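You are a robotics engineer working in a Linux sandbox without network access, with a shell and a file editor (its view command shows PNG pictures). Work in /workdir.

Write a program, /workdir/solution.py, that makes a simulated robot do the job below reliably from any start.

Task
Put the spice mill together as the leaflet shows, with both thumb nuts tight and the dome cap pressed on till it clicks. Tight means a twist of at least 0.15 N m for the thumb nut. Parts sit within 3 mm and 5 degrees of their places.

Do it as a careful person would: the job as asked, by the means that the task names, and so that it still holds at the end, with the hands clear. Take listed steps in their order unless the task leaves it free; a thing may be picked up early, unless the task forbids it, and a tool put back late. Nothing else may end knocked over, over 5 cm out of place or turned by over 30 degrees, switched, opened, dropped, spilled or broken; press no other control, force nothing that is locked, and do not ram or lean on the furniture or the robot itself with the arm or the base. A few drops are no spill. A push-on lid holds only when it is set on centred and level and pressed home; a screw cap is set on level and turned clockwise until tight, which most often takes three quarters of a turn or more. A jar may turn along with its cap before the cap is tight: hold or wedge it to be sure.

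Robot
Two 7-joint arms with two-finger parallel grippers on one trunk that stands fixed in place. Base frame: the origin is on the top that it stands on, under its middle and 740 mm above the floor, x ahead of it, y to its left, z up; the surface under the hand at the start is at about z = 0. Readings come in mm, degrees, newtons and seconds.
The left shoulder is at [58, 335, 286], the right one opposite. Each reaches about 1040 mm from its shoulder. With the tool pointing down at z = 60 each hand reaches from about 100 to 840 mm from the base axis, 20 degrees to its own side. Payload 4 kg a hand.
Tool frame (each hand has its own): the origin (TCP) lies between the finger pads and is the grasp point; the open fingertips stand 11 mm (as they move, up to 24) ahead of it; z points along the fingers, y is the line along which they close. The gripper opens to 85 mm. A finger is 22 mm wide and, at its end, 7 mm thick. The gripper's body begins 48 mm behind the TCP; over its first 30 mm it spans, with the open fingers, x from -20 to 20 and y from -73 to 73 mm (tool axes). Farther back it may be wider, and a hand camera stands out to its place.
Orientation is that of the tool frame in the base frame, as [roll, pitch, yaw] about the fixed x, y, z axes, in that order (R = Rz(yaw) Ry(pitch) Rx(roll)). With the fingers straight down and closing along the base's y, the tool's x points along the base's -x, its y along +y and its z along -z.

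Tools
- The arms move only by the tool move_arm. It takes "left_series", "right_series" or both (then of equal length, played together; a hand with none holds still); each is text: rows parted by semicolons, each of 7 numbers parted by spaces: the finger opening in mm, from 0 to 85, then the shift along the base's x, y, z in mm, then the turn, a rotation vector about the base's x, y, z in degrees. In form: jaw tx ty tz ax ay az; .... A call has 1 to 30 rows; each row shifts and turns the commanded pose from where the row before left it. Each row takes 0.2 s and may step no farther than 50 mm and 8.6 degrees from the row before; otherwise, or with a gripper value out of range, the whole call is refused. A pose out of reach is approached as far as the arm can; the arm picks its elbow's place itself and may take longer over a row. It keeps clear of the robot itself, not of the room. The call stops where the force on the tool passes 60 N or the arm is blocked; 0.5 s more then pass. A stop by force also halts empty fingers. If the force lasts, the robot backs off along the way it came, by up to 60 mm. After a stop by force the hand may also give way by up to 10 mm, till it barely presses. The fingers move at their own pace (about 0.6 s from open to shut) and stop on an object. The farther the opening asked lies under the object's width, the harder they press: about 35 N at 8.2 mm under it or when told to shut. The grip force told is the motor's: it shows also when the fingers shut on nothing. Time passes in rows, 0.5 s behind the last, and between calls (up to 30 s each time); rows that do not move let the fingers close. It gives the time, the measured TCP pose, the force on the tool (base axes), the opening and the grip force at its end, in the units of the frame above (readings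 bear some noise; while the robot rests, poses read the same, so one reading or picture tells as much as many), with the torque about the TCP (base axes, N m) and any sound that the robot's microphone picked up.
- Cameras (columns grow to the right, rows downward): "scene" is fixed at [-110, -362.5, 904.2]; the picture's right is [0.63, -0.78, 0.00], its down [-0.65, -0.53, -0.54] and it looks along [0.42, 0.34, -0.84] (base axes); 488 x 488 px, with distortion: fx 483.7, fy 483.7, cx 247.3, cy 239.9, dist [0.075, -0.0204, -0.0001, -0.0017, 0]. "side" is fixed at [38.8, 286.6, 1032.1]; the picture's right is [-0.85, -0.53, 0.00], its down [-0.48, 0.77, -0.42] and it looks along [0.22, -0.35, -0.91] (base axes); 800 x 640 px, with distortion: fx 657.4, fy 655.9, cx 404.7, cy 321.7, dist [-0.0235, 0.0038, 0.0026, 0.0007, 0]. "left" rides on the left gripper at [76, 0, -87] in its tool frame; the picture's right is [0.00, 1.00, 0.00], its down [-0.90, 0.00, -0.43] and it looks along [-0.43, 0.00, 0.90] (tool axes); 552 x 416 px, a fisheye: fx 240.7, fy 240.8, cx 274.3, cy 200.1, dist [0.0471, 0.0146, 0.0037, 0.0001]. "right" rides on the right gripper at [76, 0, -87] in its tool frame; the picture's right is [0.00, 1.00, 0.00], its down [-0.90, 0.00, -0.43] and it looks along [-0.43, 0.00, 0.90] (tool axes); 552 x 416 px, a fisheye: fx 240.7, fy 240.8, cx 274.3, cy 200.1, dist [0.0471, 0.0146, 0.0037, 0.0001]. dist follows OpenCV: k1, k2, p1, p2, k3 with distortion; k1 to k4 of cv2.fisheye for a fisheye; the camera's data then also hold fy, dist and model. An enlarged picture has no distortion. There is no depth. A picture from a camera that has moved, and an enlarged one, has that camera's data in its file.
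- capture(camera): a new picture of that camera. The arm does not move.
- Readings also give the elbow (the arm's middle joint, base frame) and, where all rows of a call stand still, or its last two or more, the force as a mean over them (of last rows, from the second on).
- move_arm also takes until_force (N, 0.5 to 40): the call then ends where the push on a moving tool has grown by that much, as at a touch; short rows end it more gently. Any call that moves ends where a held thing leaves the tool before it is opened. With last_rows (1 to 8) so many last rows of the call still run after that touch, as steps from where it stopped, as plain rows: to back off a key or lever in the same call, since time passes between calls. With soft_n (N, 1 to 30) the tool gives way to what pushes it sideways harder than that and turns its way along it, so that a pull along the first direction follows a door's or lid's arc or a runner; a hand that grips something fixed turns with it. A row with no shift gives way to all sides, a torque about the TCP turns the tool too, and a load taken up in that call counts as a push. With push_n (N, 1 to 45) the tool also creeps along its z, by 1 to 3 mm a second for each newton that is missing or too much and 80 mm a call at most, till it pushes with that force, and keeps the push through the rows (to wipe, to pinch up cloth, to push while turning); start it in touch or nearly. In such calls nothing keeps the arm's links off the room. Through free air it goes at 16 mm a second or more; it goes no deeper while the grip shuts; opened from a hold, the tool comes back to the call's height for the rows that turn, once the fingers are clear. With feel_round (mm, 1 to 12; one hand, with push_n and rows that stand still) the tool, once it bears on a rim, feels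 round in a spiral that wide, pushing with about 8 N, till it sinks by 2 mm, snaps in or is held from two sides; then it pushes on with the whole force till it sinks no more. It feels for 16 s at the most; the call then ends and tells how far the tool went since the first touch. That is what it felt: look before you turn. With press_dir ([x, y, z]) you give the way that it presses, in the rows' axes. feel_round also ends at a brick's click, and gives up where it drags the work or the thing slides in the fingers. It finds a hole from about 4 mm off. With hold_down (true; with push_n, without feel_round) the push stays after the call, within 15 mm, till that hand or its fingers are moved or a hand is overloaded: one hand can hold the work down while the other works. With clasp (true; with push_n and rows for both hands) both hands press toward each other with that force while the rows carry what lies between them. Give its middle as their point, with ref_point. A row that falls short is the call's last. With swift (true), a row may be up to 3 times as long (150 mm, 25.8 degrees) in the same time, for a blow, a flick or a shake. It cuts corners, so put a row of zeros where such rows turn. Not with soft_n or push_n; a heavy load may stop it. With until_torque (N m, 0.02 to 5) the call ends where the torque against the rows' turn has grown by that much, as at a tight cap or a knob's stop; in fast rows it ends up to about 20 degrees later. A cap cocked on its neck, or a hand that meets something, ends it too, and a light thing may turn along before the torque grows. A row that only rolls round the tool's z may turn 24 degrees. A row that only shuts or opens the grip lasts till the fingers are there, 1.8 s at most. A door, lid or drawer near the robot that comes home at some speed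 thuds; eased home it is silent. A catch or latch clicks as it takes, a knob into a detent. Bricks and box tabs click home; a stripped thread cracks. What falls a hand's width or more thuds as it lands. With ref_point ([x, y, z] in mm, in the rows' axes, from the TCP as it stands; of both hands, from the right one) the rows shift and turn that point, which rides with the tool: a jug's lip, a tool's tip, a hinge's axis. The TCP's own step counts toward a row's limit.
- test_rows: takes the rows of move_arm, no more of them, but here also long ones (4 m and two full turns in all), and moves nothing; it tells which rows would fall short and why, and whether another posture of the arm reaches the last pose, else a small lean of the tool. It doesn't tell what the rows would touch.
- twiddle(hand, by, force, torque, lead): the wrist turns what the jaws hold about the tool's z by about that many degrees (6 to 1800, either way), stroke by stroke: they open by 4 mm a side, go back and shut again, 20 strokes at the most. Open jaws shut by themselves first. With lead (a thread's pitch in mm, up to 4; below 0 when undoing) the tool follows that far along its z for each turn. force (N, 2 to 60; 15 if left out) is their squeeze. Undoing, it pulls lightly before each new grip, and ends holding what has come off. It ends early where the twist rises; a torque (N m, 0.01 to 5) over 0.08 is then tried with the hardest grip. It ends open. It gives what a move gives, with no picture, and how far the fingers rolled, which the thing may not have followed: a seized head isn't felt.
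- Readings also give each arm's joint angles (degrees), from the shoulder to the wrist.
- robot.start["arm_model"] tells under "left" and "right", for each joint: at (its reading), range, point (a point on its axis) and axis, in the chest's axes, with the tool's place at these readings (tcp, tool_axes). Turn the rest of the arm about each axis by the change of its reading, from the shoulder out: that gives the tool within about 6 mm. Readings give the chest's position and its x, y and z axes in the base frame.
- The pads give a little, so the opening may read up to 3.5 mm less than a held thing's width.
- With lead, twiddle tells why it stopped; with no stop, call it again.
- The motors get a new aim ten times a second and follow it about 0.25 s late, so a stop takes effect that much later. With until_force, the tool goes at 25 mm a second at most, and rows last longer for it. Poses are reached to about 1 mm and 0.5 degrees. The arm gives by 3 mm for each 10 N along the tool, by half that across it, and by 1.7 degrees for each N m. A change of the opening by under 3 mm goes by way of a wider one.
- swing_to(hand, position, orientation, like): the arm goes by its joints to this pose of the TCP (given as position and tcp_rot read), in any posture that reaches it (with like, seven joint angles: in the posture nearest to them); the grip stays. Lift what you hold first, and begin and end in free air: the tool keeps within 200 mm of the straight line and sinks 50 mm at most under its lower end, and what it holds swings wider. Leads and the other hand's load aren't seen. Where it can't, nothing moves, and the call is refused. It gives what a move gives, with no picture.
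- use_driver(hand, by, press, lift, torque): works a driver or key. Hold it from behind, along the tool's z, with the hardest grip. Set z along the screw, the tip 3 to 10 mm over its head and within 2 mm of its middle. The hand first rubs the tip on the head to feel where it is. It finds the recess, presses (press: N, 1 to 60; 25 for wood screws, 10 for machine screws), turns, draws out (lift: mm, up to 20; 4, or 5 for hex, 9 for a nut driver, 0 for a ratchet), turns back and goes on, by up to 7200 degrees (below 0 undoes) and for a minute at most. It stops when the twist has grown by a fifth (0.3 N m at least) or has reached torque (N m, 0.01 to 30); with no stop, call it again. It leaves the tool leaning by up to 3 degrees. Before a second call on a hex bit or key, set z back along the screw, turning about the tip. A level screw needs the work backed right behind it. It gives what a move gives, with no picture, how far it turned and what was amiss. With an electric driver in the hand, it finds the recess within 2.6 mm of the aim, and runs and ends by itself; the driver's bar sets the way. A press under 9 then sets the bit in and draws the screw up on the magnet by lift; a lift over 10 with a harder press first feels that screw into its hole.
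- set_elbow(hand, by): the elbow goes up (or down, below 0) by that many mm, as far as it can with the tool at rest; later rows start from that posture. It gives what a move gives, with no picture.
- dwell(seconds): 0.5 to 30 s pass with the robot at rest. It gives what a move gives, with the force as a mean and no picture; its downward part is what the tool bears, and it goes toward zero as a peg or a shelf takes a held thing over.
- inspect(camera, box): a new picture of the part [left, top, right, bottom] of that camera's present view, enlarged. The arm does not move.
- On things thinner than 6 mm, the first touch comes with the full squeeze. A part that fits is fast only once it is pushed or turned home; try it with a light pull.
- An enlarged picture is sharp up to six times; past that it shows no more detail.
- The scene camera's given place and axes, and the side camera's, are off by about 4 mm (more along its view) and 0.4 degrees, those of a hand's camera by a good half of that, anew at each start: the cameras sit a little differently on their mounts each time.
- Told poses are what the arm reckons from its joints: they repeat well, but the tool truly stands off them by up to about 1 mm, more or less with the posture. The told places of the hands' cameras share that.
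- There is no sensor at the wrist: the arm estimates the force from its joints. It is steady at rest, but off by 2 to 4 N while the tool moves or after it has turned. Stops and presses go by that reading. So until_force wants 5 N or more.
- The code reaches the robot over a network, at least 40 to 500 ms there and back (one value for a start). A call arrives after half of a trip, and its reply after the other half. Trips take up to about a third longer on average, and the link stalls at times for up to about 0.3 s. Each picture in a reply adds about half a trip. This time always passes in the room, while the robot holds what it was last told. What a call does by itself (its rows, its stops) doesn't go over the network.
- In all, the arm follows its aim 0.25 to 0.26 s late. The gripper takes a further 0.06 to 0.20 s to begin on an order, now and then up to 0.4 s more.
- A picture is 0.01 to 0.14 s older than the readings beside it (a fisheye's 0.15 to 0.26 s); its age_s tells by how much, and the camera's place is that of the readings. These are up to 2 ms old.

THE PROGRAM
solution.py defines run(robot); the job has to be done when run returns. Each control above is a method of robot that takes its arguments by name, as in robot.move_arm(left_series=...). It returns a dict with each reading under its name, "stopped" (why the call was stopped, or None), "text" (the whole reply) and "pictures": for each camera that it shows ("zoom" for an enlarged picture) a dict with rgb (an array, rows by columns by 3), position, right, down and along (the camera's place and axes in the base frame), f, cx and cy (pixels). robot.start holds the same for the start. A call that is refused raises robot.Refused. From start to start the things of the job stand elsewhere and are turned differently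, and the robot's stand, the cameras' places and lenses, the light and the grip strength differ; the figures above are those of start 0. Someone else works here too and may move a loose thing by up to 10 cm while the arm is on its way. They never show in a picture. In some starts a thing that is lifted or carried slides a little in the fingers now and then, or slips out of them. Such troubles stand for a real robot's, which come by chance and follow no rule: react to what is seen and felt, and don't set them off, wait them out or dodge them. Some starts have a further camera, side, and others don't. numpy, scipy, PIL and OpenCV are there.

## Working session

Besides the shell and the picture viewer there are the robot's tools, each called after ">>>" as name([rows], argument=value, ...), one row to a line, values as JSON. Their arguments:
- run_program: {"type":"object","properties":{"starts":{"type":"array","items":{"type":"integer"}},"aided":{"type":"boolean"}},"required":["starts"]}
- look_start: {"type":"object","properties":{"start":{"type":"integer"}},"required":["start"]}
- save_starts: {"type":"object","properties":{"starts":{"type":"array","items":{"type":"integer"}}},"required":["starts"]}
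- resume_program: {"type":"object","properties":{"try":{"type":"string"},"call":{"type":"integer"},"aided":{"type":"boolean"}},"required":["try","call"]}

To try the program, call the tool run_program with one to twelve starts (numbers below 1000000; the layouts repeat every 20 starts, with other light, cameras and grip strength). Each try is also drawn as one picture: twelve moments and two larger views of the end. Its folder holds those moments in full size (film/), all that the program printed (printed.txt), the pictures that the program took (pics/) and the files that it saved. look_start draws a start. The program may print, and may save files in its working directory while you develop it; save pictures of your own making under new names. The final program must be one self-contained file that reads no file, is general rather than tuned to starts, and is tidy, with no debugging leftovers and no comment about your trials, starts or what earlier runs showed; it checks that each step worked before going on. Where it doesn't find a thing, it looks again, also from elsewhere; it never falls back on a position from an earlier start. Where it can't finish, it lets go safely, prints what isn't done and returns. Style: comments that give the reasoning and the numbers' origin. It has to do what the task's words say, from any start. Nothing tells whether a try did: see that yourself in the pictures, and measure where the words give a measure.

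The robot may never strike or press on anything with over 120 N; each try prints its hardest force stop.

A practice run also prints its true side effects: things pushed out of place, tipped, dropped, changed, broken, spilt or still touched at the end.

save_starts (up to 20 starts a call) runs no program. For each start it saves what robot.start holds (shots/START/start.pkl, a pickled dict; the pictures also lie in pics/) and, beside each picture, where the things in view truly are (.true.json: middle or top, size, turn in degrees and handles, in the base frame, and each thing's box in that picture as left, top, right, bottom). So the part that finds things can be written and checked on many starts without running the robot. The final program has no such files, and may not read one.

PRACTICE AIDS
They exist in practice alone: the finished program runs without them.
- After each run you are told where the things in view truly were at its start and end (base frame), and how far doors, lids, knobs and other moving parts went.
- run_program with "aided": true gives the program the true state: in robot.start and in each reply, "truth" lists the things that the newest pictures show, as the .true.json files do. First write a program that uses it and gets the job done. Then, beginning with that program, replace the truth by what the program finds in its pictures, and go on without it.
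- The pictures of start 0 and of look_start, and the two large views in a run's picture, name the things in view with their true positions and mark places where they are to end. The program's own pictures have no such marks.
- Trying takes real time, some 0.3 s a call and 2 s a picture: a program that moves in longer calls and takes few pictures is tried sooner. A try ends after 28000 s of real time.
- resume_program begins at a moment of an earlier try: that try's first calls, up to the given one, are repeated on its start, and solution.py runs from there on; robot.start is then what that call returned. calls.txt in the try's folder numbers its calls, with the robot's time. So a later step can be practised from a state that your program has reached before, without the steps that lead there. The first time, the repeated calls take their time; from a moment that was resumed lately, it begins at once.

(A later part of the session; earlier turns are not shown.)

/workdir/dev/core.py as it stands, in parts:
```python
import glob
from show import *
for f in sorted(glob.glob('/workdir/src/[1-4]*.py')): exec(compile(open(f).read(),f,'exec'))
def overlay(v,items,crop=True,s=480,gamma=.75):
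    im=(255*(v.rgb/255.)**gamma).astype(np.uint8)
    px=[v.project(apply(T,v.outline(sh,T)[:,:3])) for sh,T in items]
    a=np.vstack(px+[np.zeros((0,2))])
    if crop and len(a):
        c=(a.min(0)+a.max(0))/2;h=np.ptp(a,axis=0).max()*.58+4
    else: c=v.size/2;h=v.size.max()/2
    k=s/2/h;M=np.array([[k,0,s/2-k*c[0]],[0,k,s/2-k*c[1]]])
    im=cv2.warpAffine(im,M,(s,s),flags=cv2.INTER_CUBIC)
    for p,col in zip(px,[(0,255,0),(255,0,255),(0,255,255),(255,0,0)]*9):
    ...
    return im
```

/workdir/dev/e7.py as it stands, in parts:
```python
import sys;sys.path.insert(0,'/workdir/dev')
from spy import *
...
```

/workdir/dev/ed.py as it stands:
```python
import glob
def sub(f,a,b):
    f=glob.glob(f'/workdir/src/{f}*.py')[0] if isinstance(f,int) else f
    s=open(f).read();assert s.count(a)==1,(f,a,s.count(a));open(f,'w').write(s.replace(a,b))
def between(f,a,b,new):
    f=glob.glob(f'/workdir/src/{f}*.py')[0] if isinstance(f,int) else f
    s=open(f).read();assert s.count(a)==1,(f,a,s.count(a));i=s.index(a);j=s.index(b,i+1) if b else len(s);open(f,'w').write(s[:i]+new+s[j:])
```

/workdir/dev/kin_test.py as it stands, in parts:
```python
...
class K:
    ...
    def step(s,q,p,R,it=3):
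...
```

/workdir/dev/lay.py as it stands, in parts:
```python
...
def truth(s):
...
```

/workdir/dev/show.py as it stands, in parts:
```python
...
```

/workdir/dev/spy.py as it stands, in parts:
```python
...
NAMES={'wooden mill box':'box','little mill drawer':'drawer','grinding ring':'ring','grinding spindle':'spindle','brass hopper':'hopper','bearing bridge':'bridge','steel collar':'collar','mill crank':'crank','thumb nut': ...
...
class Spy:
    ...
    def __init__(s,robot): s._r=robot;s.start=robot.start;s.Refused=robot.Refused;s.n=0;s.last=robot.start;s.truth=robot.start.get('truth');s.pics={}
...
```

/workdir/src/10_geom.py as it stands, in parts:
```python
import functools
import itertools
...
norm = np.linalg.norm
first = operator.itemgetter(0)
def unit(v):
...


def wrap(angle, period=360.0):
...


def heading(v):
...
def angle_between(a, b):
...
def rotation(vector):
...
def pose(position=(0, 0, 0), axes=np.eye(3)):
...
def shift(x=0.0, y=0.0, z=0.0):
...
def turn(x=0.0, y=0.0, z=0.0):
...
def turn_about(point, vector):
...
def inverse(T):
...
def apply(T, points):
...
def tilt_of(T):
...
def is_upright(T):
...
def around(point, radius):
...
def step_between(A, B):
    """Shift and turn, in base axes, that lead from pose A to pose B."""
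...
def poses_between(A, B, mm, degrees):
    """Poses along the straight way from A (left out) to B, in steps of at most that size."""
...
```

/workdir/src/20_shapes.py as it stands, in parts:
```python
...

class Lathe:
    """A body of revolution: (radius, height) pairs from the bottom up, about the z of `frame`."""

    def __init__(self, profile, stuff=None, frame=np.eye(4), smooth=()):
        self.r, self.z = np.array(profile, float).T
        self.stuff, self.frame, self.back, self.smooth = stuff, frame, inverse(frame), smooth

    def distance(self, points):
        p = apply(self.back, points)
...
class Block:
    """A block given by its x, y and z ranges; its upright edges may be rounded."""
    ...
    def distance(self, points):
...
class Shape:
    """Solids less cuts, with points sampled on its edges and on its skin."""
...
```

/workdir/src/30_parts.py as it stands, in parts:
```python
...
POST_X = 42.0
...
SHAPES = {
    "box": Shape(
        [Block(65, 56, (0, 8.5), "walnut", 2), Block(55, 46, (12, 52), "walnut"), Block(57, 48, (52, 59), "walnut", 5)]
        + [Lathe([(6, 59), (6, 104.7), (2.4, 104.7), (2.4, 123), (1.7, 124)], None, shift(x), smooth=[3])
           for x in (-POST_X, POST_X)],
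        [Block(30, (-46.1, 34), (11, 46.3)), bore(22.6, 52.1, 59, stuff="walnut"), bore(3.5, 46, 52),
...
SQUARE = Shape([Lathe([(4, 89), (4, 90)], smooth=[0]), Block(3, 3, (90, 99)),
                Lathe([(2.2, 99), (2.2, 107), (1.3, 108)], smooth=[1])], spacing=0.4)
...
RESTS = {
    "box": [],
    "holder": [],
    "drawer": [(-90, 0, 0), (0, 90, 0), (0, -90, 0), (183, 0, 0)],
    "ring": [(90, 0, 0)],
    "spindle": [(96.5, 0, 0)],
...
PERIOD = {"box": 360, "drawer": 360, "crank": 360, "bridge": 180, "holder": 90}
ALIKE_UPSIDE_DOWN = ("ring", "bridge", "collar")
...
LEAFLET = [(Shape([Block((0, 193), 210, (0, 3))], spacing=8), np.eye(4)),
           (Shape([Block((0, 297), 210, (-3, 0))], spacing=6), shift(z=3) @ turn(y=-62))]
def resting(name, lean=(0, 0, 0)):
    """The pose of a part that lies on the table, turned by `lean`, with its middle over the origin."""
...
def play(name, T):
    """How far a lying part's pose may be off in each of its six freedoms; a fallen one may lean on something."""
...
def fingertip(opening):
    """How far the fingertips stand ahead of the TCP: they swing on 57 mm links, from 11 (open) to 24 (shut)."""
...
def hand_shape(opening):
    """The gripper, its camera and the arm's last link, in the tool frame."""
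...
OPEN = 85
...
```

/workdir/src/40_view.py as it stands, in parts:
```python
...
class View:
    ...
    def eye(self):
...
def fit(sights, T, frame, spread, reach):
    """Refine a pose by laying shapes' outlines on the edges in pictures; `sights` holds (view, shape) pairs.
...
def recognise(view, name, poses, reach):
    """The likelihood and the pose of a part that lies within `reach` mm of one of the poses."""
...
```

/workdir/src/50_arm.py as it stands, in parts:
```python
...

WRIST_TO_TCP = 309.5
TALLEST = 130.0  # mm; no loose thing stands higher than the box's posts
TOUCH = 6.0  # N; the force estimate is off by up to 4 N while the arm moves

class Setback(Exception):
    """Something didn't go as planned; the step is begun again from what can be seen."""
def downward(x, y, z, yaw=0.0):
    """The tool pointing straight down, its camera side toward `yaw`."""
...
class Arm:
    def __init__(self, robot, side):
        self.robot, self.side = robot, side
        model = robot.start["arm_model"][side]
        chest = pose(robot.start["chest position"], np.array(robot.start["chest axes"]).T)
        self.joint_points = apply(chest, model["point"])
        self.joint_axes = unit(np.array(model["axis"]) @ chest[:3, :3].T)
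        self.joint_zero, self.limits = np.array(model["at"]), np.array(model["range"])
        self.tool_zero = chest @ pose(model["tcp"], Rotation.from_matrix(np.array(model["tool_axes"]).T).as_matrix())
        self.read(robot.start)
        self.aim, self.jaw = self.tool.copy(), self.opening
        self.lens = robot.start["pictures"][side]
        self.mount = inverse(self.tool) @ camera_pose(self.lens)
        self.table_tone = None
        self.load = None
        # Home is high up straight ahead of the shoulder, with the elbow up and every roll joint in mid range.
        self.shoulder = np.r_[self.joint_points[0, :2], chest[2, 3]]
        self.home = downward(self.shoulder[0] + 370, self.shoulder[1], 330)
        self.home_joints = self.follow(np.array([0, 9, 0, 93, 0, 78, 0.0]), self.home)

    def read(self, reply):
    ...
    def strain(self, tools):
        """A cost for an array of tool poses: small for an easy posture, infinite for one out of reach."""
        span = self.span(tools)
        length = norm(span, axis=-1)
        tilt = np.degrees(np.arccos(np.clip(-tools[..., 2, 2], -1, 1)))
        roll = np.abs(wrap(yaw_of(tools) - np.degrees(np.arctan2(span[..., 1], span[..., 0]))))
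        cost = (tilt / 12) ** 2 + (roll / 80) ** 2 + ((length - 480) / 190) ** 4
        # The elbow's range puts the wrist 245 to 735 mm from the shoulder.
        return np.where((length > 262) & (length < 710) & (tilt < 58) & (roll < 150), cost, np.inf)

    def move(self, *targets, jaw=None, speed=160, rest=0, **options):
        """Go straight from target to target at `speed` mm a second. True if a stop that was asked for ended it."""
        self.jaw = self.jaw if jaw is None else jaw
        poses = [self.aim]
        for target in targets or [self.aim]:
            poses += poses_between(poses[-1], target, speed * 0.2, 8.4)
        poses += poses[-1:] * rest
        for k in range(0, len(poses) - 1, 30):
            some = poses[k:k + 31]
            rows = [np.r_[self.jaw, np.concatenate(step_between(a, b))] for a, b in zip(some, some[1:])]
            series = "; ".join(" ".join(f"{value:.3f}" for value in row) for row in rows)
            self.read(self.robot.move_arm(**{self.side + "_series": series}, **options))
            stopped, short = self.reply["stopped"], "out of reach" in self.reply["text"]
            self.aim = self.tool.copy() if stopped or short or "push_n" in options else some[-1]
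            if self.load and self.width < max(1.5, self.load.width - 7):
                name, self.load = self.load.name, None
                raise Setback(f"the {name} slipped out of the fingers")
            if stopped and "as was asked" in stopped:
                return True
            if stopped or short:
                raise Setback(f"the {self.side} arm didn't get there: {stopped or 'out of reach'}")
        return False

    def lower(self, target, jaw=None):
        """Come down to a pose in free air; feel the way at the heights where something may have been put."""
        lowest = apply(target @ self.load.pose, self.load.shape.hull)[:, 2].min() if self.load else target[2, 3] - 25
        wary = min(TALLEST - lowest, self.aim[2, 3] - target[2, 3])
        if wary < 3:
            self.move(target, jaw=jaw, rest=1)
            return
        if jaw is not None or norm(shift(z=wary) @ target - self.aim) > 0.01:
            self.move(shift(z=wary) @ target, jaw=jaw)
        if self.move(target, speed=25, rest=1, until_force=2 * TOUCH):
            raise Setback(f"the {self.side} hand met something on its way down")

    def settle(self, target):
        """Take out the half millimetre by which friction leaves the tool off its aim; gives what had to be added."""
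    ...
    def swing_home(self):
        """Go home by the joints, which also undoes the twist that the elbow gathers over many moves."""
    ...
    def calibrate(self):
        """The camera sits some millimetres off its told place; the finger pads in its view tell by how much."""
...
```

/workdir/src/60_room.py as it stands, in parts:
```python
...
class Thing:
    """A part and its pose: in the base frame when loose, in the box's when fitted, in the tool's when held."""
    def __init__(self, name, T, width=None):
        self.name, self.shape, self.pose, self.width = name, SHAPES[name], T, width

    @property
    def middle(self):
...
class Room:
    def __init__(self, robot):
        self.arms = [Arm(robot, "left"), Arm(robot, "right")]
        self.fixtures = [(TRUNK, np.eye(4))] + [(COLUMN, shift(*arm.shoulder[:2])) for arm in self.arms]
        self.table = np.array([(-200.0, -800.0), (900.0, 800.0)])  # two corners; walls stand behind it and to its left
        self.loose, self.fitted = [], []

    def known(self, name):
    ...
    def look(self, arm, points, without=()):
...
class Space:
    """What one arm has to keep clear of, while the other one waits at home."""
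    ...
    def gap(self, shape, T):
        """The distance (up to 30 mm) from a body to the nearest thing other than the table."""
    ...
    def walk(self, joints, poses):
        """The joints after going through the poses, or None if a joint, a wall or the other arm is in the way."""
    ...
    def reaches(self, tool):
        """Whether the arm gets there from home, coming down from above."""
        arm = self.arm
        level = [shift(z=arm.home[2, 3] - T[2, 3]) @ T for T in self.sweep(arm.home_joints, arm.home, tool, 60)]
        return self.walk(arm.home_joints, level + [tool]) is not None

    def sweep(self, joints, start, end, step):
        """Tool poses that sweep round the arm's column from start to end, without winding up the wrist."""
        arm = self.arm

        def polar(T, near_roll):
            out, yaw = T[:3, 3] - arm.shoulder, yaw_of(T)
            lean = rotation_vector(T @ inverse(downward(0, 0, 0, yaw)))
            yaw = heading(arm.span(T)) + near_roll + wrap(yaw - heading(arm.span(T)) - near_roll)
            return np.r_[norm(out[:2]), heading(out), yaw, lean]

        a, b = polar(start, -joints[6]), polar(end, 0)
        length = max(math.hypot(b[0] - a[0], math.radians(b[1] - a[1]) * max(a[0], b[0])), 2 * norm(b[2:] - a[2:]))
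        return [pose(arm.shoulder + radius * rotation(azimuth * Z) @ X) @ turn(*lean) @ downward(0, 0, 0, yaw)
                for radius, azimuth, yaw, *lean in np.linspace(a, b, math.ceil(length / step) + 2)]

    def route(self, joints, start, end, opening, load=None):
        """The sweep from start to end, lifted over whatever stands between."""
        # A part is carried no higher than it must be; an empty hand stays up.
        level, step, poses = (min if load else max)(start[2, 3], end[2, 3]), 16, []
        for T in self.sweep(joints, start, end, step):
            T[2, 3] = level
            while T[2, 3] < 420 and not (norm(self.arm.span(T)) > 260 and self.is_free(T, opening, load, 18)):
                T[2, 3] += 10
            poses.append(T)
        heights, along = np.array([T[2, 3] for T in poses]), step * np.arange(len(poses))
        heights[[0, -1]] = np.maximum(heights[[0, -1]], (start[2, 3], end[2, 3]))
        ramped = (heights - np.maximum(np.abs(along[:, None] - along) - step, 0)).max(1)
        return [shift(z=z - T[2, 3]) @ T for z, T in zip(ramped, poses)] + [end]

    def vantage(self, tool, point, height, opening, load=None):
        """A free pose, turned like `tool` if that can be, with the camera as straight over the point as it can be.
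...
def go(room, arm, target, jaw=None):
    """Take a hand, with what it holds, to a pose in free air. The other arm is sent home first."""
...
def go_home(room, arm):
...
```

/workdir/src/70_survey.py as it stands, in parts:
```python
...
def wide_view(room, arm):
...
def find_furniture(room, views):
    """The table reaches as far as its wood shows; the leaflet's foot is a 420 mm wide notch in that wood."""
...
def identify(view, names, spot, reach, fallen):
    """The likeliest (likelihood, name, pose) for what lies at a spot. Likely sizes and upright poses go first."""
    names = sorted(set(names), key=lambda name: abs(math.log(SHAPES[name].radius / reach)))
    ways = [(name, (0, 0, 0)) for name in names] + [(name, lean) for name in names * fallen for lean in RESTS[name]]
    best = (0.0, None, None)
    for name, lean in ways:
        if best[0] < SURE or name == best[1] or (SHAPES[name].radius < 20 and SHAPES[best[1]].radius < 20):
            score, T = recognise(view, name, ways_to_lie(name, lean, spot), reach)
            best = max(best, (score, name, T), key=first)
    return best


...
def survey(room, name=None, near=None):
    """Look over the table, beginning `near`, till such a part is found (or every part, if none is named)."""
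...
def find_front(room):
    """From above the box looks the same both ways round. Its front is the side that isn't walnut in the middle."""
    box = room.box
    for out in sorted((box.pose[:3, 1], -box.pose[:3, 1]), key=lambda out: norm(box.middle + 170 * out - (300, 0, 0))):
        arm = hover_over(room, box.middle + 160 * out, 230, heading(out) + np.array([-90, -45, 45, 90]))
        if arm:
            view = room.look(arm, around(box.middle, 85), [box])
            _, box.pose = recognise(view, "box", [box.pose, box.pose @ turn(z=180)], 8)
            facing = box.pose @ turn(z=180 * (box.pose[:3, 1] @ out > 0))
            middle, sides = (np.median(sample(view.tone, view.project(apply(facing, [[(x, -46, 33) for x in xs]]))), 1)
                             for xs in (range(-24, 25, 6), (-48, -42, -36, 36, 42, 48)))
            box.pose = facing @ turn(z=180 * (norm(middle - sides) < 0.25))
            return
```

```bash
cd /workdir && cat > src/80_plan.py <<'E'
# ----------------------------------------------------------------------------
# Planning: where to grip a part, and where the hand has room to put it.
# ----------------------------------------------------------------------------

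SPARE = 10  # mm by which the fingers open wider than the part

# Where parts are held: a point between the pads, the line of closing, the width, and how far past the point the
# fingertips reach. A part's first hold keeps the fingertips just clear of the mill when the part is on its seat.
HOLDS = {
    "box": [((0, y, 55.5), Y, 28, 2) for y in (34, -34)],
    "drawer": [((0, -29.5, 24), X, 58, 9), ((0, 13, 20), X, 54, 9), ((0, 50.5, 26), Y, 4, 6)],
    "ring": [((0, 0, 14), Y, 44, 5)],
    "spindle": [((0, 0, z), Y, 8, 12) for z in (78, 55, 42)],
    "hopper": [((0, 0, 39), Y, 58, 6)],
    "bridge": [((0, 0, 4.5), Y, 18, 3.3), ((0, 3, 4.5), Z, 9, 4), ((30, 0, 4.5), Y, 18, 3.3)],
    "nut": [((0, 0, 9), Y, 23, 5)],
    "collar": [((0, 0, 14), Y, 18, 8)],
    "crank": [((34, 0, 4.5), Y, 16, 3.3), ((63.5, 0, 29), X, 23, 5), ((63.5, 0, 29), Y, 23, 5)],
    "cap": [((0, 0, 6), Y, 18, 4.8)],
}
Grip = collections.namedtuple("Grip", "cost width tool for_fitting")
Plan = collections.namedtuple("Plan", "cost arm grip tool")


@functools.cache
def grips(name):
    """All grips of a part, with the tool's pose in the part's frame. Leaning and shallow ones serve fallen parts."""
    found = []
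    for rank, (point, axis, width, depth) in enumerate(HOLDS[name]):
        sides = (1, -1) if name in PERIOD else (1,)
        for side, pitch, reach, aside in itertools.product(sides, range(-180, 180, 10), (depth, 1.5), (0, -5, 5)):
            y, z = side * axis, rotation(pitch * axis) @ (-Y if axis is Z else -Z)
            tool = pose(point, np.c_[np.cross(y, z), y, z]) @ shift(aside, 0, reach - fingertip(width))
            if hand_shape(width + SPARE).distance(apply(inverse(tool), SHAPES[name].cloud)).min() > 1:
                cost = 2 * rank + 3 * (reach < depth) + 3 * bool(aside)
                # The spindle can't be stood up on the table, so it is fitted in whatever grip it was picked up.
                found.append(Grip(cost, width, tool, name == "spindle" or cost == pitch == 0))
    return found


def alike(name, T):
    """All poses in which a part at T looks the same. Those of a leaning round part include ones with y level."""
    if name not in PERIOD and not is_upright(T):
        T = T @ turn(z=heading(T[2]))
    flips = [np.eye(4)] + [turn_about(SHAPES[name].centre, (180, 0, 0))] * (name in ALIKE_UPSIDE_DOWN)
    return np.array([T @ turn(z=yaw) @ flip for yaw in range(0, 360, PERIOD.get(name, 15)) for flip in flips])


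def easiest(space, tools, width, limit=np.inf):
    """Of an array of tool poses, the (cost, pose) with the easiest posture and the most room on the way down."""
    costs = space.arm.strain(tools) + np.where(lowest(hand_shape(width), tools) > 0.9, 0, np.inf)
    best = (np.inf, None)
    for k in np.argsort(costs):
        if costs[k] >= min(best[0], limit):
            break
        gaps = np.array([space.gap(hand_shape(width + SPARE), shift(z=up) @ tools[k]) for up in (0, 10, 30, 60)])
        cost = costs[k] + ((np.maximum(10 - gaps[:2], 0) / 4) ** 2).sum()
        if gaps.min() > 0.5 and cost < min(best[0], limit) and space.reaches(tools[k]):
            best = (cost, tools[k])
    return best


def plan_pick(room, thing, sequel):
    """The best way to take a thing, or None; `sequel(space, grip)` is the cost of what is to be done with it."""
    poses, options = alike(thing.name, thing.pose), []
    for space in (Space(room, arm, [thing]) for arm in room.arms):
        for grip in grips(thing.name):
            tools = poses @ grip.tool
            tools = tools[(np.abs(tools[:, 2, 1]) < 0.3) & (lowest(hand_shape(grip.width), tools) > 0.9)]
            # What has failed on a thing that still lies there isn't tried again.
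            for failed in room.failed_picks:
                tools = tools[(norm(tools[:, :3, 3] - failed[:3, 3], axis=1) > 8) | (tools[:, :3, 0] @ failed[:3, 0] < 0.9)]
            if len(tools):
                options.append((grip.cost + space.arm.strain(tools).min(), space, grip, tools))
    best = Plan(np.inf, None, None, None)
    for least, space, grip, tools in sorted(options, key=first):
        if least < best.cost and least + (later := sequel(space, grip)) < best.cost:
            cost, tool = easiest(space, tools, grip.width, best.cost - grip.cost - later)
            best = min(best, Plan(grip.cost + later + cost, space.arm, grip, tool), key=first)
    return best if best.arm else None


def landing(name, grip_tool, width):
    """The (cost, tool pose) for leaving a held part at the origin, as near to upright as the grip allows.

    A part falls onto its base by itself from a lean of 20 degrees, the flat bridge from 45.
    """
    best = (np.inf, None)
    for lean in [(0, 0, 0)] * (name != "spindle") + RESTS[name]:
        for T in alike(name, resting(name, lean)):
            fingers = (T @ grip_tool)[:3, 2]
            tilt = angle_between(fingers, -Z)
            left = np.clip(tilt - 35, 0, 45 if name == "bridge" else 20)
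            if tilt - left < 56:
                T = turn(*(left * unit(np.cross(fingers, -Z)))) @ T
                T = shift(z=-lowest(SHAPES[name], T)) @ T
                drop = max(0, 1.1 - lowest(hand_shape(width), T @ grip_tool))
                cost = norm(lean) / 1.5 + ((tilt - left) / 15) ** 2 + left / 5 + drop ** 2 / 4
                best = min(best, (cost, shift(z=drop) @ T @ grip_tool), key=first)
    return best


def free_spots(space, near, radius):
    """Spots in easy reach of both arms for a part of that radius, the roomiest and nearest first."""
    spots = np.mgrid[200:470:30, -270:280:30, 0:1].reshape(3, -1).T
    spare = cdist(spots[:, :2], space.cloud[space.cloud[:, 2] < 160, :2]).min(1) - radius
    order = np.argsort(norm(spots[:, :2] - near[:2], axis=1) / 10 - np.minimum(spare, 75))
    return spots[order[spare[order] > 8]]


# The room in front of the box that the drawer and the hand pass through.
DRAWER_WAY = Shape([Block(47, (-160, -56), (7, 55)), Block(68, (-160, -40), (55, 200))], spacing=8)
# The drawer before it goes in: 4 mm short of the opening, and midway in its 2.3 mm of headroom.
DRAWER_READY = shift(0, -103, 13)


def drawer_can_enter(spaces, box_pose, margin):
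    tools = box_pose @ DRAWER_READY @ np.array([grip.tool for grip in grips("drawer") if grip.for_fitting])
    return (spaces[0].gap(DRAWER_WAY, box_pose) > margin
            and any(easiest(space, tools, HOLDS["drawer"][0][2])[0] < np.inf for space in spaces))


def box_moves(room):
    """Poses to which the box can be slid so that the drawer can enter, the smallest move first."""
    box = room.box
    around_box = Space(room, room.arms[0], [box])
    spaces = [Space(room, arm, [box, room.known("drawer")]) for arm in room.arms]
    moves = itertools.product(range(-150, 151, 15), range(-150, 151, 15), range(-96, 97, 8))
    for x, y, yaw in sorted(moves, key=lambda move: (math.hypot(*move[:2]) / 45) ** 4 + (move[2] / 26) ** 4):
        T = shift(x, y) @ box.pose @ turn(z=yaw)
        if (spaces[0].gap(DRAWER_WAY, T) > 6 and around_box.gap(box.shape, T) > 12
                and all(around_box.gap(box.shape, step) > 3 for step in poses_between(box.pose, T, 10, 8))
                and drawer_can_enter(spaces, T, 6)):
            yield T


E
cat > src/85_hands.py <<'E'
# ----------------------------------------------------------------------------
# Taking parts and putting them down.
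# ----------------------------------------------------------------------------

STILL_THERE = 0.3  # the least likelihood, or share of its outline, for a thing that is where it was


def forget(room, thing):
    room.loose.remove(thing)
    room.last_seen[thing.name] = thing.middle
    raise Setback(f"the {thing.name} isn't where it was")


def look_down_at(room, arm, thing, tool, height):
    """Correct a thing's pose by a picture from straight above, taken with the hand turned like `tool`."""
    opening = arm.opening if arm.load else OPEN
    go(room, arm, Space(room, arm).vantage(tool, thing.middle, height, opening, arm.load), None if arm.load else OPEN)
    view = room.look(arm, around(thing.middle, thing.shape.radius + 14), [thing])
    score, T = recognise(view, thing.name, [turn_about(thing.middle, (0, 0, yaw)) @ thing.pose for yaw in (0, -5, 5)], 12)
    if score < STILL_THERE:
        forget(room, thing)
    thing.pose = T
    return view


def look_again_at(room, arm, thing, earlier=None):
    """Correct a thing's pose by a picture from where the hand is. With an earlier view, its height comes out too."""
    view = room.look(arm, apply(thing.pose, thing.shape.hull + 6 * unit(thing.shape.hull - thing.shape.centre)), [thing])
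    spread = play(thing.name, thing.pose)
    T, found = fit([(view, thing.shape)], thing.pose, pose(thing.middle), spread, 4)
    if found < STILL_THERE:
        forget(room, thing)
    if earlier and norm(T - thing.pose) < 3:
        spread[2] = 2
        T, _ = fit([(view, thing.shape), (earlier, thing.shape)], T, pose(thing.middle), spread, 1.5)
    thing.pose = T
    return view


def look_in_hand(room, arm):
    """Correct the pose of the held part: it may have slid down between the pads, or turned between them."""
    load, pads = arm.load, arm.tool @ shift(z=fingertip(arm.load.width) - 6)
    T = arm.tool @ load.pose
    view = room.look(arm, apply(T, load.shape.hull + 8 * unit(load.shape.hull - load.shape.centre)), [load])
    fits = []
    for down, pitch in itertools.product((0, 4, 8), (0, -9, 9)):
        start = shift(z=-down) @ pads @ turn(y=pitch) @ inverse(pads) @ T
        seen, found = fit([(view, load.shape)], start, pads, [1.2, 0.3, 3, 0.3, 5, 0.3], 3)
        fits.append((found - 0.05 * bool(down or pitch), seen))
        if found > 0.7:
            break
    found, seen = max(fits, key=first)
    if found < STILL_THERE:
        raise Setback(f"the {load.name} doesn't sit in the fingers as it should")
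    load.pose = inverse(arm.tool) @ seen


def grasp(room, thing, plan):
    """Look at a thing from above and from close by, then come down on it and shut the fingers."""
    arm, grip, relative = plan.arm, plan.grip, inverse(thing.pose) @ plan.tool
    view = look_down_at(room, arm, thing, plan.tool, 200)
    top = apply(thing.pose, thing.shape.hull)[:, 2].max()
    go(room, arm, shift(z=top + 14 - lowest(hand_shape(grip.width), plan.tool)) @ thing.pose @ relative, grip.width + SPARE)
    look_again_at(room, arm, thing, view)
    tool = thing.pose @ relative
    room.failed_picks.append(tool)
    arm.move(shift(z=arm.aim[2, 3] - tool[2, 3]) @ tool)
    if arm.move(tool, speed=20, rest=1, until_force=1.5 * TOUCH) and arm.tool[2, 3] > tool[2, 3] + 2:
        raise Setback(f"the fingers met something beside the {thing.name}")
    arm.settle(tool)
    arm.move(jaw=0, rest=1)
    if not grip.width - 4 < arm.width < grip.width + 2:
        raise Setback(f"the fingers didn't shut on the {thing.name}")
    room.failed_picks.clear()
    return arm


def pick(room, thing, plan):
    arm = grasp(room, thing, plan)
    room.loose.remove(thing)
    arm.load = Thing(thing.name, inverse(plan.grip.tool), plan.grip.width)
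    arm.move(shift(z=35) @ arm.aim, speed=50)
    return arm


def let_go(arm, rise):
    arm.load = None
    arm.move(jaw=min(arm.opening + SPARE, OPEN), rest=1)
    arm.move(shift(z=rise) @ arm.aim, speed=60, rest=1)


def set_down(room, arm):
    """Leave the held part on a free spot. It is looked for afresh, since it may tip or roll."""
    load, space = arm.load, Space(room, arm)
    _, tool = landing(load.name, inverse(load.pose), load.width)
    if tool is None:
        tool = pose(axes=arm.aim)
        tool[2, 3] = max(-lowest(load.shape, tool @ load.pose), 2 - lowest(hand_shape(load.width), tool))
    turned = np.array([turn(z=yaw) @ tool for yaw in range(0, 360, 15)])
    for spot in free_spots(space, arm.tool[:3, 3], load.shape.radius):
        _, tool = easiest(space, pose(spot) @ turned, load.width)
        if tool is not None:
            go(room, arm, shift(z=12) @ tool)
            arm.move(shift(z=0.5) @ tool, speed=10, rest=1, until_force=TOUCH)
            room.last_seen[load.name] = spot
            let_go(arm, 80)
            return
    raise Setback(f"there is no free spot for the {load.name}")


def find(room, name):
    if not room.known(name):
        survey(room, name, room.last_seen.get(name))
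        if not room.known(name):
            raise Setback(f"the {name} is nowhere to be seen")
    if room.box and not room.box.front_known:
        find_front(room)
    return room.known(name)


def take(room, name, seats):
    """Pick a part up so that it can go to one of the seats (poses in the box's frame).

    A part that has fallen over, or lies where the hand can only lean in, is first stood up on a free spot.
    """
    def fitting(space, grip):
        return easiest(space, room.box.pose @ seats @ grip.tool, grip.width)[0] if grip.for_fitting else np.inf

    for _ in range(5):
        thing = find(room, name)
        find(room, "box")
        if plan := plan_pick(room, thing, fitting):
            return pick(room, thing, plan)
        if not (plan := plan_pick(room, thing, lambda space, grip: landing(name, grip.tool, grip.width)[0])):
            break
        set_down(room, pick(room, thing, plan))
    room.failed_picks.clear()
    raise Setback(f"the {name} can't be gripped where it lies")


E
cat > src/90_job.py <<'E'
# ----------------------------------------------------------------------------
# The job, in the leaflet's order.
# ----------------------------------------------------------------------------

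# For each part that goes on from above: its height in the box's frame when seated, the height at which it is
# clear of the mill, and the heights at which it has to be well centred because it enters a close fit.
FITS = {
    "ring": (52, 66, [61]),
    "spindle": (47, 79, [54]),
    "hopper": (59.7, 162, [74]),
    "bridge": (105, 162, [148, 139, 126]),
    "nut": (120, 132, [126]),
    "collar": (114, 162, [148, 139]),
    "crank": (137, 162, [148]),
    "cap": (148, 163, [157]),
}
DRAWER_SEAT = shift(0, -20.5, 12)
NUT_TIGHT_Z = 114
NUT_PITCH = 0.8
NUT_TORQUE = 0.25  # N m; a good margin over the 0.15 that is asked for
# The fits have 0.4 to 0.6 mm of play, so a part that catches is tried again on rings 0.7 mm apart.
TRIES = [np.zeros(3)] * 2 + [radius * rotation(angle * Z) @ X for radius, step in ((0.7, 60), (1.4, 36), (2.1, 30))
                             for angle in sorted(range(0, 360, step), key=lambda angle: abs(wrap(angle, 180)))]


def seat_of(name, x=0.0):
    return shift(x, 0, FITS[name][0])


def check_seated(room, arm, name, seat):
    """Note a part down as fitted if a picture shows it on its seat, else as loose where it is seen."""
    shape, T = SHAPES[name], room.box.pose @ seat
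    view = room.look(arm, around(apply(T, shape.centre), shape.radius + 10))
    seen, found = fit([(view, shape)], T, pose(apply(T, shape.centre), room.box.pose), [1, 1, 4, 3, 3, 3], 4)
    move, spin = step_between(T, seen)
    room.fitted.append(Thing(name, seat))
    return found, move, spin


def square_yaw(room, views):
    """How the spindle's square is turned in the box's frame, within 45 degrees of zero."""
    fits = []
    for yaw in range(-45, 45, 15):
        T = room.box.pose @ seat_of("spindle") @ turn(z=yaw)
        T, found = fit([(view, SQUARE) for view in views], T, T, [1, 1, 1, 0, 0, 10], 1.2)
        fits.append((found, wrap(heading((inverse(room.box.pose) @ T)[:3, 0]), 90)))
    return max(fits)[1]


def look_at_square(room, arm):
    top = apply(room.box.pose @ seat_of("spindle"), SQUARE.centre)
    return room.look(arm, around(top, 14), [thing for thing in room.fitted if thing.name == "spindle"])


def feel_onto(room, arm, seat):
    """Lower the held part till it bears on its seat. Where it catches higher up, lift it and try a little aside."""
    name = arm.load.name
    seated, _, mouths = FITS[name]

    def tool_at(height, aside):
        return room.box.pose @ pose(aside + (height - seated) * Z) @ seat @ inverse(arm.load.pose)

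    def height():
        return (inverse(room.box.pose) @ arm.tool @ arm.load.pose)[2, 3]

    caught, tries = np.inf, iter(TRIES)
    while (aside := next(tries, None)) is not None:
        extra = arm.settle(tool_at(height(), aside))
        for stop in [mouth for mouth in mouths if mouth < height() - 2] + [seated - 3]:
            if arm.move(pose(extra) @ tool_at(stop, aside), speed=6, rest=1, until_force=TOUCH):
                break
            if stop > seated:
                extra = arm.settle(tool_at(stop, aside))
        if height() < seated + 2.2:
            return
        further, caught = height() < caught - 4, height()
        arm.move(shift(z=3.5) @ arm.aim, speed=20, rest=1)
        look_in_hand(room, arm)
        if further:
            look_again_at(room, arm, room.box)
            tries = iter(TRIES[1:])
    raise Setback(f"the {name} doesn't go onto its seat")


def put_on(room, name, x=0.0):
    """Fit a part from above."""
    seated, clear, _ = FITS[name]
    seat = seat_of(name, x)
    arm = take(room, name, alike(name, seat))
    _, tool = easiest(Space(room, arm), room.box.pose @ alike(name, seat) @ inverse(arm.load.pose), arm.load.width)
    if tool is None:
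        raise Setback(f"there is no room to fit the {name}")
    goal = inverse(room.box.pose) @ tool @ arm.load.pose
    view = look_down_at(room, arm, room.box, tool, 200)
    if name == "crank":
        go(room, arm, shift(z=clear + 10 - seated) @ room.box.pose @ shift(y=30) @ goal @ inverse(arm.load.pose))
        goal = goal @ turn(z=square_yaw(room, [look_at_square(room, arm)]))
    look_in_hand(room, arm)
    go(room, arm, shift(z=clear - seated) @ room.box.pose @ goal @ inverse(arm.load.pose))
    look_again_at(room, arm, room.box, view)
    look_in_hand(room, arm)
    feel_onto(room, arm, goal)
    if name == "crank":  # the leaflet shows it in line with the bridge; the spindle turns along
        start, axis = shift(z=1.5) @ arm.aim, apply(room.box.pose, np.zeros(3))
        arm.move(*[turn_about(axis, (0, 0, yaw)) @ start for yaw in np.linspace(0, -heading(goal[:3, 0]), 20)], rest=2)
    let_go(arm, max(clear - seated, 25))
    look_again_at(room, arm, room.box)
    check_seated(room, arm, name, seat)


def clear_front(room):
    """Slide the box a little if the drawer has no room to go in."""
    box, drawer = find(room, "box"), find(room, "drawer")
    if drawer_can_enter([Space(room, arm, [box, drawer]) for arm in room.arms], box.pose, 1):
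        return
    for T in itertools.islice(box_moves(room), 8):
        def sliding(space, grip):
            return easiest(space, T[None] @ grip.tool, grip.width)[0] if tilt_of(grip.tool) > 179 else np.inf

        if plan := plan_pick(room, box, sliding):
            arm = grasp(room, box, plan)
            arm.move(shift(z=arm.aim[2, 3] + 0.5 - (T @ plan.grip.tool)[2, 3]) @ T @ plan.grip.tool, speed=30, rest=2)
            box.pose = T
            let_go(arm, 90)
            look_down_at(room, arm, box, arm.aim, 200)
            return
    raise Setback("there is no room in front of the box")


def put_drawer_in(room):
    """Slide the drawer in till the fingers, which hold its front, are about to meet the box."""
    clear_front(room)
    arm = take(room, "drawer", DRAWER_READY[None])
    inside = shift(y=69) @ DRAWER_READY
    view = look_down_at(room, arm, room.box, room.box.pose @ DRAWER_READY @ inverse(arm.load.pose), 200)
    look_in_hand(room, arm)
    go(room, arm, room.box.pose @ shift(0, -8, 10) @ DRAWER_READY @ inverse(arm.load.pose))
    look_again_at(room, arm, room.box, view)
    look_in_hand(room, arm)
    extra = arm.settle(room.box.pose @ DRAWER_READY @ inverse(arm.load.pose))
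    before = room.box.pose
    for T in (shift(y=12) @ DRAWER_READY, inside):
        # The light box gives way before a touch can be felt, so it is watched instead.
        stopped = arm.move(pose(extra) @ before @ T @ inverse(arm.load.pose), speed=15, rest=1, until_force=2 * TOUCH)
        look_again_at(room, arm, room.box)
        if stopped or norm(room.box.pose - before) > 3:
            raise Setback("the drawer caught on the box")
    let_go(arm, 60)
    room.fitted.append(Thing("drawer", shift(z=-1) @ inside))


def hand_for(room, tools, width):
    """The arm that takes one of the tool poses (in the box's frame) most easily, and that pose."""
    box = find(room, "box")
    cost, tool, arm = min(((*easiest(Space(room, arm), box.pose @ tools, width), arm) for arm in room.arms), key=first)
    if tool is None:
        raise Setback("neither hand has room at the mill")
    return arm, inverse(box.pose) @ tool


def push_drawer_home(room):
    drawer = room.fitted[0]
    # The side of the shut fingers, 11 mm from the TCP, meets the knob, which ends 52.5 mm before the drawer's origin.
    tools = np.array([DRAWER_SEAT @ downward(0, -88.5, 36, yaw) for yaw in (-90, 90)])
    arm, tool = hand_for(room, tools, 0)
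    view = look_down_at(room, arm, room.box, room.box.pose @ tool, 200)
    go(room, arm, room.box.pose @ tool, jaw=0)
    look_again_at(room, arm, room.box, view)
    arm.move(room.box.pose @ shift(y=26.5) @ tool, speed=10, rest=1, until_force=2 * TOUCH)
    arm.move(room.box.pose @ tool, room.box.pose @ shift(z=70) @ tool, speed=60, rest=1)
    look_again_at(room, arm, room.box)
    room.fitted.remove(drawer)
    check_seated(room, arm, "drawer", DRAWER_SEAT)


def tighten(room, x):
    nut = next(thing for thing in room.fitted if thing.name == "nut" and thing.pose[0, 3] == x)
    width = HOLDS["nut"][0][2]
    # With the fingertips at 120 mm the pads cover the knurl all the way down, and the knuckles clear the spindle.
    arm, tool = hand_for(room, np.array([downward(x, 0, 120 + fingertip(width), yaw) for yaw in range(0, 360, 30)]), width)
    view = look_down_at(room, arm, room.box, room.box.pose @ tool, 200)
    for _ in range(5):  # a call makes about two and a half of the seven turns
        go(room, arm, room.box.pose @ shift(z=25) @ tool, jaw=width + SPARE)
        look_again_at(room, arm, room.box, view)
        view = None
        if arm.move(room.box.pose @ shift(z=25) @ tool, room.box.pose @ tool, speed=20, rest=1, until_force=1.5 * TOUCH):
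            raise Setback("the fingers met something beside the nut")
        arm.settle(room.box.pose @ tool)
        arm.read(arm.robot.twiddle(hand=arm.side, by=1800, torque=NUT_TORQUE, lead=NUT_PITCH))
        text = arm.reply["text"]
        arm.aim = arm.tool.copy()
        arm.move(shift(z=25) @ arm.aim, jaw=width + SPARE, speed=60, rest=1)
        if "rose to the torque" in text:
            look_again_at(room, arm, room.box)
            room.fitted.remove(nut)
            check_seated(room, arm, "nut", shift(x, 0, NUT_TIGHT_Z))
            return
    raise Setback("the nut doesn't come tight")


def press_cap(room):
    top = seat_of("cap")[2, 3] + SHAPES["cap"].high[2]
    arm, tool = hand_for(room, np.array([downward(0, 0, top + fingertip(0) + 12, yaw) for yaw in range(0, 360, 30)]), 0)
    go(room, arm, room.box.pose @ tool, jaw=0)
    look_again_at(room, arm, room.box)
    arm.move(room.box.pose @ shift(z=-10) @ tool, speed=10, rest=1, until_force=TOUCH)
    arm.move(rest=10, push_n=25)
    clicked = "snap" in arm.reply["text"]
    arm.move(shift(z=40) @ arm.aim, speed=60)
    if not clicked:
        raise Setback("the cap didn't click")


STEPS = [
    ("put the drawer in", put_drawer_in),
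    ("push the drawer home", push_drawer_home),
    ("fit the grinding ring", put_on, "ring"),
    ("fit the spindle", put_on, "spindle"),
    ("fit the hopper", put_on, "hopper"),
    ("fit the bridge", put_on, "bridge"),
    ("put the first thumb nut on", put_on, "nut", -POST_X),
    ("tighten the first thumb nut", tighten, -POST_X),
    ("put the second thumb nut on", put_on, "nut", POST_X),
    ("tighten the second thumb nut", tighten, POST_X),
    ("fit the collar", put_on, "collar"),
    ("fit the crank", put_on, "crank"),
    ("put the dome cap on", put_on, "cap"),
    ("press the dome cap home", press_cap),
]


def get_ready(room):
    for arm in room.arms:
        arm.move(shift(z=380 - arm.aim[2, 3]) @ arm.aim, pose(arm.home[:3, 3] + 50 * Z, arm.aim))
    views = []
    for arm in room.arms:
        arm.swing_home()
        arm.calibrate()
    for arm in room.arms:
        arm.move(arm.home @ turn(y=12), rest=2)
        views.append(wide_view(room, arm))
    find_furniture(room, views)
    survey(room)


def recover(room):
    """After a setback: hands up and empty."""
    for arm in room.arms:
        if arm.tool[2, 3] < 220:
            if not arm.load:
                arm.move(jaw=min(arm.opening + 4, OPEN))
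            arm.move(shift(z=220 - arm.aim[2, 3]) @ arm.aim, speed=50)
        if arm.load:
            find(room, "box")
            set_down(room, arm)


def run(robot):
    room = Room(robot)
    get_ready(room)
    for k, (words, step, *arguments) in enumerate(STEPS):
        for attempt in range(3):
            try:
                if attempt:
                    recover(room)
                step(room, *arguments)
                break
            except Setback as setback:
                print(f"Trying to {words}: {setback}.")
        else:
            print("Not done:", ", ".join(words for words, *_ in STEPS[k:]))
            break
    for arm in room.arms:
        go_home(room, arm)
E
python - <<'E'
import sys;sys.path.insert(0,'/workdir/dev')
from ed import *
sub(10,'import functools','import collections\nimport functools')
sub(70,'for name in names * fallen for lean in RESTS[name]]','for name in names for lean in RESTS[name] if fallen]')
sub(70,'''(norm(middle - sides) < 0.25))
''','''(norm(middle - sides) < 0.25))
            box.front_known = True
''')
sub(20,'''class Lathe:''','''def lowest(shape, poses):
    """The height of a shape's lowest point, at one pose or at each of an array."""
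    return (poses[..., 2, :3] @ shape.hull.T).min(-1) + poses[..., 2, 3]


class Lathe:''')
sub(50,'''        lowest = apply(target @ self.load.pose, self.load.shape.hull)[:, 2].min() if self.load else target[2, 3] - 25
        wary = min(TALLEST - lowest, self.aim[2, 3] - target[2, 3])''','''        bottom = lowest(self.load.shape, target @ self.load.pose) if self.load else lowest(hand_shape(0), target)
        wary = min(TALLEST - bottom, self.aim[2, 3] - target[2, 3])''')
sub(50,'''                name, self.load = self.load.name, None
''','''                name, self.load = self.load.name, None
                self.last_seen[name] = self.tool[:3, 3] * (1, 1, 0)
''')
sub(50,'''    def __init__(self, robot, side):
        self.robot, self.side = robot, side''','''    def __init__(self, robot, side, last_seen):
        self.robot, self.side, self.last_seen = robot, side, last_seen''')
sub(60,'''        self.arms = [Arm(robot, "left"), Arm(robot, "right")]
''','''        self.last_seen, self.failed_picks = {}, []
        self.arms = [Arm(robot, side, self.last_seen) for side in ("left", "right")]
''')
sub(60,'''name, SHAPES[name], T, width
''','''name, SHAPES[name], T, width
        self.front_known = False
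''')
E
cat > dev/full.py <<'E'
import glob,sys,time,types
sys.path.insert(0,'/workdir/dev')
from show import *
from spy import NAMES
from lay import truth
for f in sorted(glob.glob('/workdir/src/*.py')): exec(compile(open(f).read(),f,'exec'))
exec(open('/workdir/dev/core.py').read().split("'exec'))\n")[1])
def true_thing(t):
    n=NAMES[t['name']];sh=SHAPES[n]
    return Thing(n,pose(t['centre'])@turn(z=t['yaw'])@pose(-sh.centre))
def fake_room(s):
    room=Room(types.SimpleNamespace(start=pickle.load(open(f'/workdir/shots/{s}/start.pkl','rb'))))
    for t in truth(s):
        if t['name']=='leaflet':
            F=shift(*t['centre'][:2])@turn(z=t['yaw']+90)@shift(-96.5);room.fixtures+=[(sh,F@T) for sh,T in LEAFLET];room.table[1]=(F[0,3]+205,600)
        else:
            th=true_thing(t);th.pose[2,3]=0
            if t['tilt']>5: th.pose=pose(t['centre'])@turn(z=-60)@turn(y=88)@pose(-th.shape.centre)
            room.loose.append(th)
    room.box.front_known=True
    return room
E
cat > dev/p1.py <<'E'
from full import *
for s in map(int,sys.argv[1:]):
    room=fake_room(s);t0=time.time();out=[]
    box,dr=room.box,room.known('drawer')
    if not drawer_can_enter([Space(room,a,[box,dr]) for a in room.arms],box.pose,1):
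        T=next(box_moves(room));m,sp=step_between(box.pose,T)
        p=plan_pick(room,box,lambda space,grip:easiest(space,T[None]@grip.tool,grip.width)[0] if tilt_of(grip.tool)>179 else np.inf)
        out.append(f'BOX {norm(m):.0f}mm {sp[2]:.0f}deg {p and round(p.cost)}');box.pose=T
    for name,x in [('drawer',0),('ring',0),('spindle',0),('hopper',0),('bridge',0),('nut',-42),('nut',42),('collar',0),('crank',0),('cap',0)]:
        seats=DRAWER_READY[None] if name=='drawer' else alike(name,seat_of(name,x))
        th=room.known(name)
        p=plan_pick(room,th,lambda space,grip:easiest(space,room.box.pose@seats@grip.tool,grip.width)[0] if grip.for_fitting else np.inf)
        if p: out.append(f'{name[:3]} {p.arm.side[0]}{p.cost:.0f}')
        else:
            p=plan_pick(room,th,lambda space,grip:landing(name,grip.tool,grip.width)[0])
            out.append(f'{name[:3]} STAGE {p and (p.arm.side[0],round(p.cost),round(180-tilt_of(p.tool)))}')
        room.loose.remove(th);room.fitted.append(Thing(name,DRAWER_SEAT if name=='drawer' else seat_of(name,x)))
    print(s,' '.join(out),'%.0fs'%(time.time()-t0))
E
cd dev; python p1.py $(seq 0 19)
```

```text
0 dra STAGE ('r', 6, 20) rin r3 spi l1 hop STAGE ('r', 1, 10) bri STAGE ('l', 10, 10) nut l0 nut l0 col l1 cra l2 cap r2 4s
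1 BOX 15mm 8deg None dra STAGE ('r', 2, 10) rin l3 spi l3 hop l2 bri l5 nut l0 nut l4 col l1 cra STAGE ('l', 4, 10) cap l1 3s
2 dra l2 rin l3 spi l0 hop STAGE ('l', 2, 10) bri l4 nut STAGE ('l', 3, 10) nut STAGE ('l', 1, 10) col l1 cra r4 cap STAGE ('l', 4, 10) 4s
3 dra r3 rin STAGE ('l', 4, 10) spi r0 hop STAGE ('r', 4, 10) bri l6 nut STAGE ('l', 8, 20) nut STAGE ('l', 1, 10) col r1 cra l3 cap r1 7s
4 BOX 30mm 16deg None dra l2 rin l3 spi r48 hop r2 bri l5 nut r0 nut STAGE ('l', 8, 20) col l1 cra l3 cap STAGE ('r', 11, 20) 16s
5 dra r1 rin STAGE ('r', 1, 10) spi l1 hop STAGE ('l', 2, 10) bri l6 nut r1 nut l0 col r1 cra r3 cap l2 3s
6 BOX 15mm -8deg None dra r2 rin STAGE ('r', 5, 20) spi l0 hop l2 bri l8 nut r0 nut l0 col l1 cra r2 cap r2 2s
7 dra l2 rin STAGE ('r', 1, 10) spi r0 hop STAGE ('r', 1, 10) bri l5 nut r0 nut r1 col r1 cra l3 cap STAGE ('l', 3, 0) 3s
8 dra STAGE ('r', 4, 10) rin r3 spi l0 hop STAGE ('r', 5, 20) bri l5 nut r0 nut l0 col l1 cra r3 cap r3 3s
9 BOX 45mm -24deg None dra l0 rin r2 spi r0 hop STAGE ('l', 2, 10) bri l6 nut STAGE ('l', 1, 10) nut r0 col l1 cra l3 cap STAGE ('l', 4, 10) 5s
10 BOX 0mm -8deg None dra l3 rin l3 spi l0 hop r2 bri STAGE None nut l0 nut STAGE ('l', 1, 10) col l1 cra l4 cap l1 3s
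11 dra l1 rin STAGE ('r', 6, 20) spi l0 hop STAGE ('l', 2, 10) bri l5 nut r0 nut r0 col r1 cra STAGE ('l', 4, 10) cap l1 2s
12 dra l2 rin STAGE ('l', 5, 20) spi r0 hop l2 bri r5 nut STAGE ('l', 8, 20) nut r0 col l1 cra STAGE ('l', 2, 0) cap STAGE ('r', 5, 0) 5s
13 dra l1 rin l3 spi r1 hop STAGE ('l', 3, 10) bri l5 nut l0 nut STAGE ('l', 7, 10) col l1 cra r2 cap r3 3s
14 dra STAGE ('l', 1, 10) rin l3 spi r0 hop STAGE ('r', 5, 20) bri l5 nut l0 nut l0 col l1 cra r3 cap l1 3s
15 dra r0 rin l4 spi l0 hop l2 bri r5 nut l1 nut STAGE ('r', 2, 10) col l1 cra l4 cap STAGE ('l', 11, 20) 6s
16 BOX 15mm -8deg None dra r2 rin r3 spi l0 hop STAGE ('l', 2, 10) bri STAGE ('l', 6, 10) nut r1 nut l0 col STAGE ('l', 1, 10) cra STAGE ('l', 3, 10) cap r4 2s
17 dra l1 rin r2 spi r2 hop r2 bri r7 nut STAGE ('r', 2, 10) nut l0 col STAGE ('l', 1, 10) cra r4 cap r2 2s
18 dra l2 rin STAGE ('l', 2, 10) spi l0 hop r2 bri l5 nut l0 nut l0 col l3 cra r2 cap l1 2s
19 BOX 15mm -48deg None dra l1 rin r3 spi l0 hop STAGE ('l', 2, 10) bri STAGE ('l', 9, 10) nut r0 nut STAGE ('l', 1, 10) col l1 cra r2 cap l2 5s
```

```bash
cd /workdir/dev && python - <<'E'
from ed import *
sub(60,'''        level = [shift(z=arm.home[2, 3] - T[2, 3]) @ T for T in self.sweep(arm.home_joints, arm.home, tool, 60)]
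        return self.walk(arm.home_joints, level + [tool]) is not None''','''        way = self.sweep(arm.home_joints, arm.home, tool, arm.home[2, 3], 60)
        return self.walk(arm.home_joints, way + [tool]) is not None''')
sub(60,'''    def sweep(self, joints, start, end, step):
        """Tool poses that sweep round the arm's column from start to end, without winding up the wrist."""''','''    def sweep(self, joints, start, end, level, step):
        """Tool poses that sweep round the arm's column, at that level if in reach, without winding up the wrist."""''')
sub(60,'''        return [pose(arm.shoulder + radius * rotation(azimuth * Z) @ X) @ turn(*lean) @ downward(0, 0, 0, yaw)
                for radius, azimuth, yaw, *lean in np.linspace(a, b, math.ceil(length / step) + 2)]
''','''        poses = []
        for radius, azimuth, yaw, *lean in np.linspace(a, b, math.ceil(length / step) + 2):
            T = pose(arm.shoulder + radius * rotation(azimuth * Z) @ X) @ turn(*lean) @ downward(0, 0, 0, yaw)
            span = arm.span(T)
            T[2, 3] = min(level, T[2, 3] - span[2] + math.sqrt(max(LONGEST_SPAN ** 2 - span[:2] @ span[:2], 0)))
            poses.append(T)
        return poses
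''')
sub(60,'''        for T in self.sweep(joints, start, end, step):
            T[2, 3] = level
            while T[2, 3] < 420 and not (norm(self.arm.span(T)) > 260 and''','''        for T in self.sweep(joints, start, end, level, step):
            while T[2, 3] < 420 and not (norm(self.arm.span(T)) > SHORTEST_SPAN and''')
sub(50,'''        # The elbow's range puts the wrist 245 to 735 mm from the shoulder.
        return np.where((length > 262) & (length < 710) &''','''        return np.where((length > SHORTEST_SPAN) & (length < LONGEST_SPAN - 15) &''')
sub(50,'''WRIST_TO_TCP = 309.5
''','''WRIST_TO_TCP = 309.5
SHORTEST_SPAN, LONGEST_SPAN = 262, 718  # the elbow's range puts the wrist 245 to 735 mm from the shoulder
''')
E
cat > /tmp/a.py <<'E'
import sys;sys.path.insert(0,'/workdir/dev')
from full import *
print(len(grips('box')),[ (g.cost,round(tilt_of(g.tool))) for g in grips('box')][:20])
tool=pose((0,34,55.5),np.c_[-X,Y,-Z])@shift(0,0,2-fingertip(28))
c=SHAPES['box'].cloud;d=hand_shape(38).distance(apply(inverse(tool),c));print(d.min(),c[d.argmin()])
print(fake_room(0).arms[0].limits)
E
python /tmp/a.py;  python p1.py 0 2 3 10 12
```

```text
0 []
-2.5 [-6.11 10.   59.  ]
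[[-175.  175.]
 [-126.  126.]
 [-175.  175.]
 [   2.  145.]
 [-175.  175.]
 [-117.  117.]
 [-175.  175.]]
0 dra STAGE ('r', 6, 20) rin r3 spi l1 hop STAGE ('r', 1, 10) bri STAGE ('l', 10, 10) nut l0 nut l0 col l1 cra l2 cap r2 5s
2 dra l2 rin l3 spi l0 hop STAGE ('l', 2, 10) bri l4 nut STAGE ('l', 3, 10) nut STAGE ('l', 1, 10) col l1 cra r4 cap STAGE ('l', 4, 10) 4s
3 dra r3 rin STAGE ('l', 4, 10) spi r0 hop STAGE ('r', 4, 10) bri l6 nut STAGE ('l', 8, 20) nut STAGE ('l', 1, 10) col r1 cra l3 cap r1 7s
10 BOX 0mm -8deg None dra l3 rin l3 spi l0 hop r2 bri STAGE None nut l0 nut STAGE ('l', 1, 10) col l1 cra l4 cap l1 5s
12 dra l2 rin STAGE ('l', 5, 20) spi r0 hop l2 bri r5 nut STAGE ('l', 8, 20) nut r0 col l1 cra STAGE ('l', 2, 0) cap STAGE ('r', 5, 0) 5s
```

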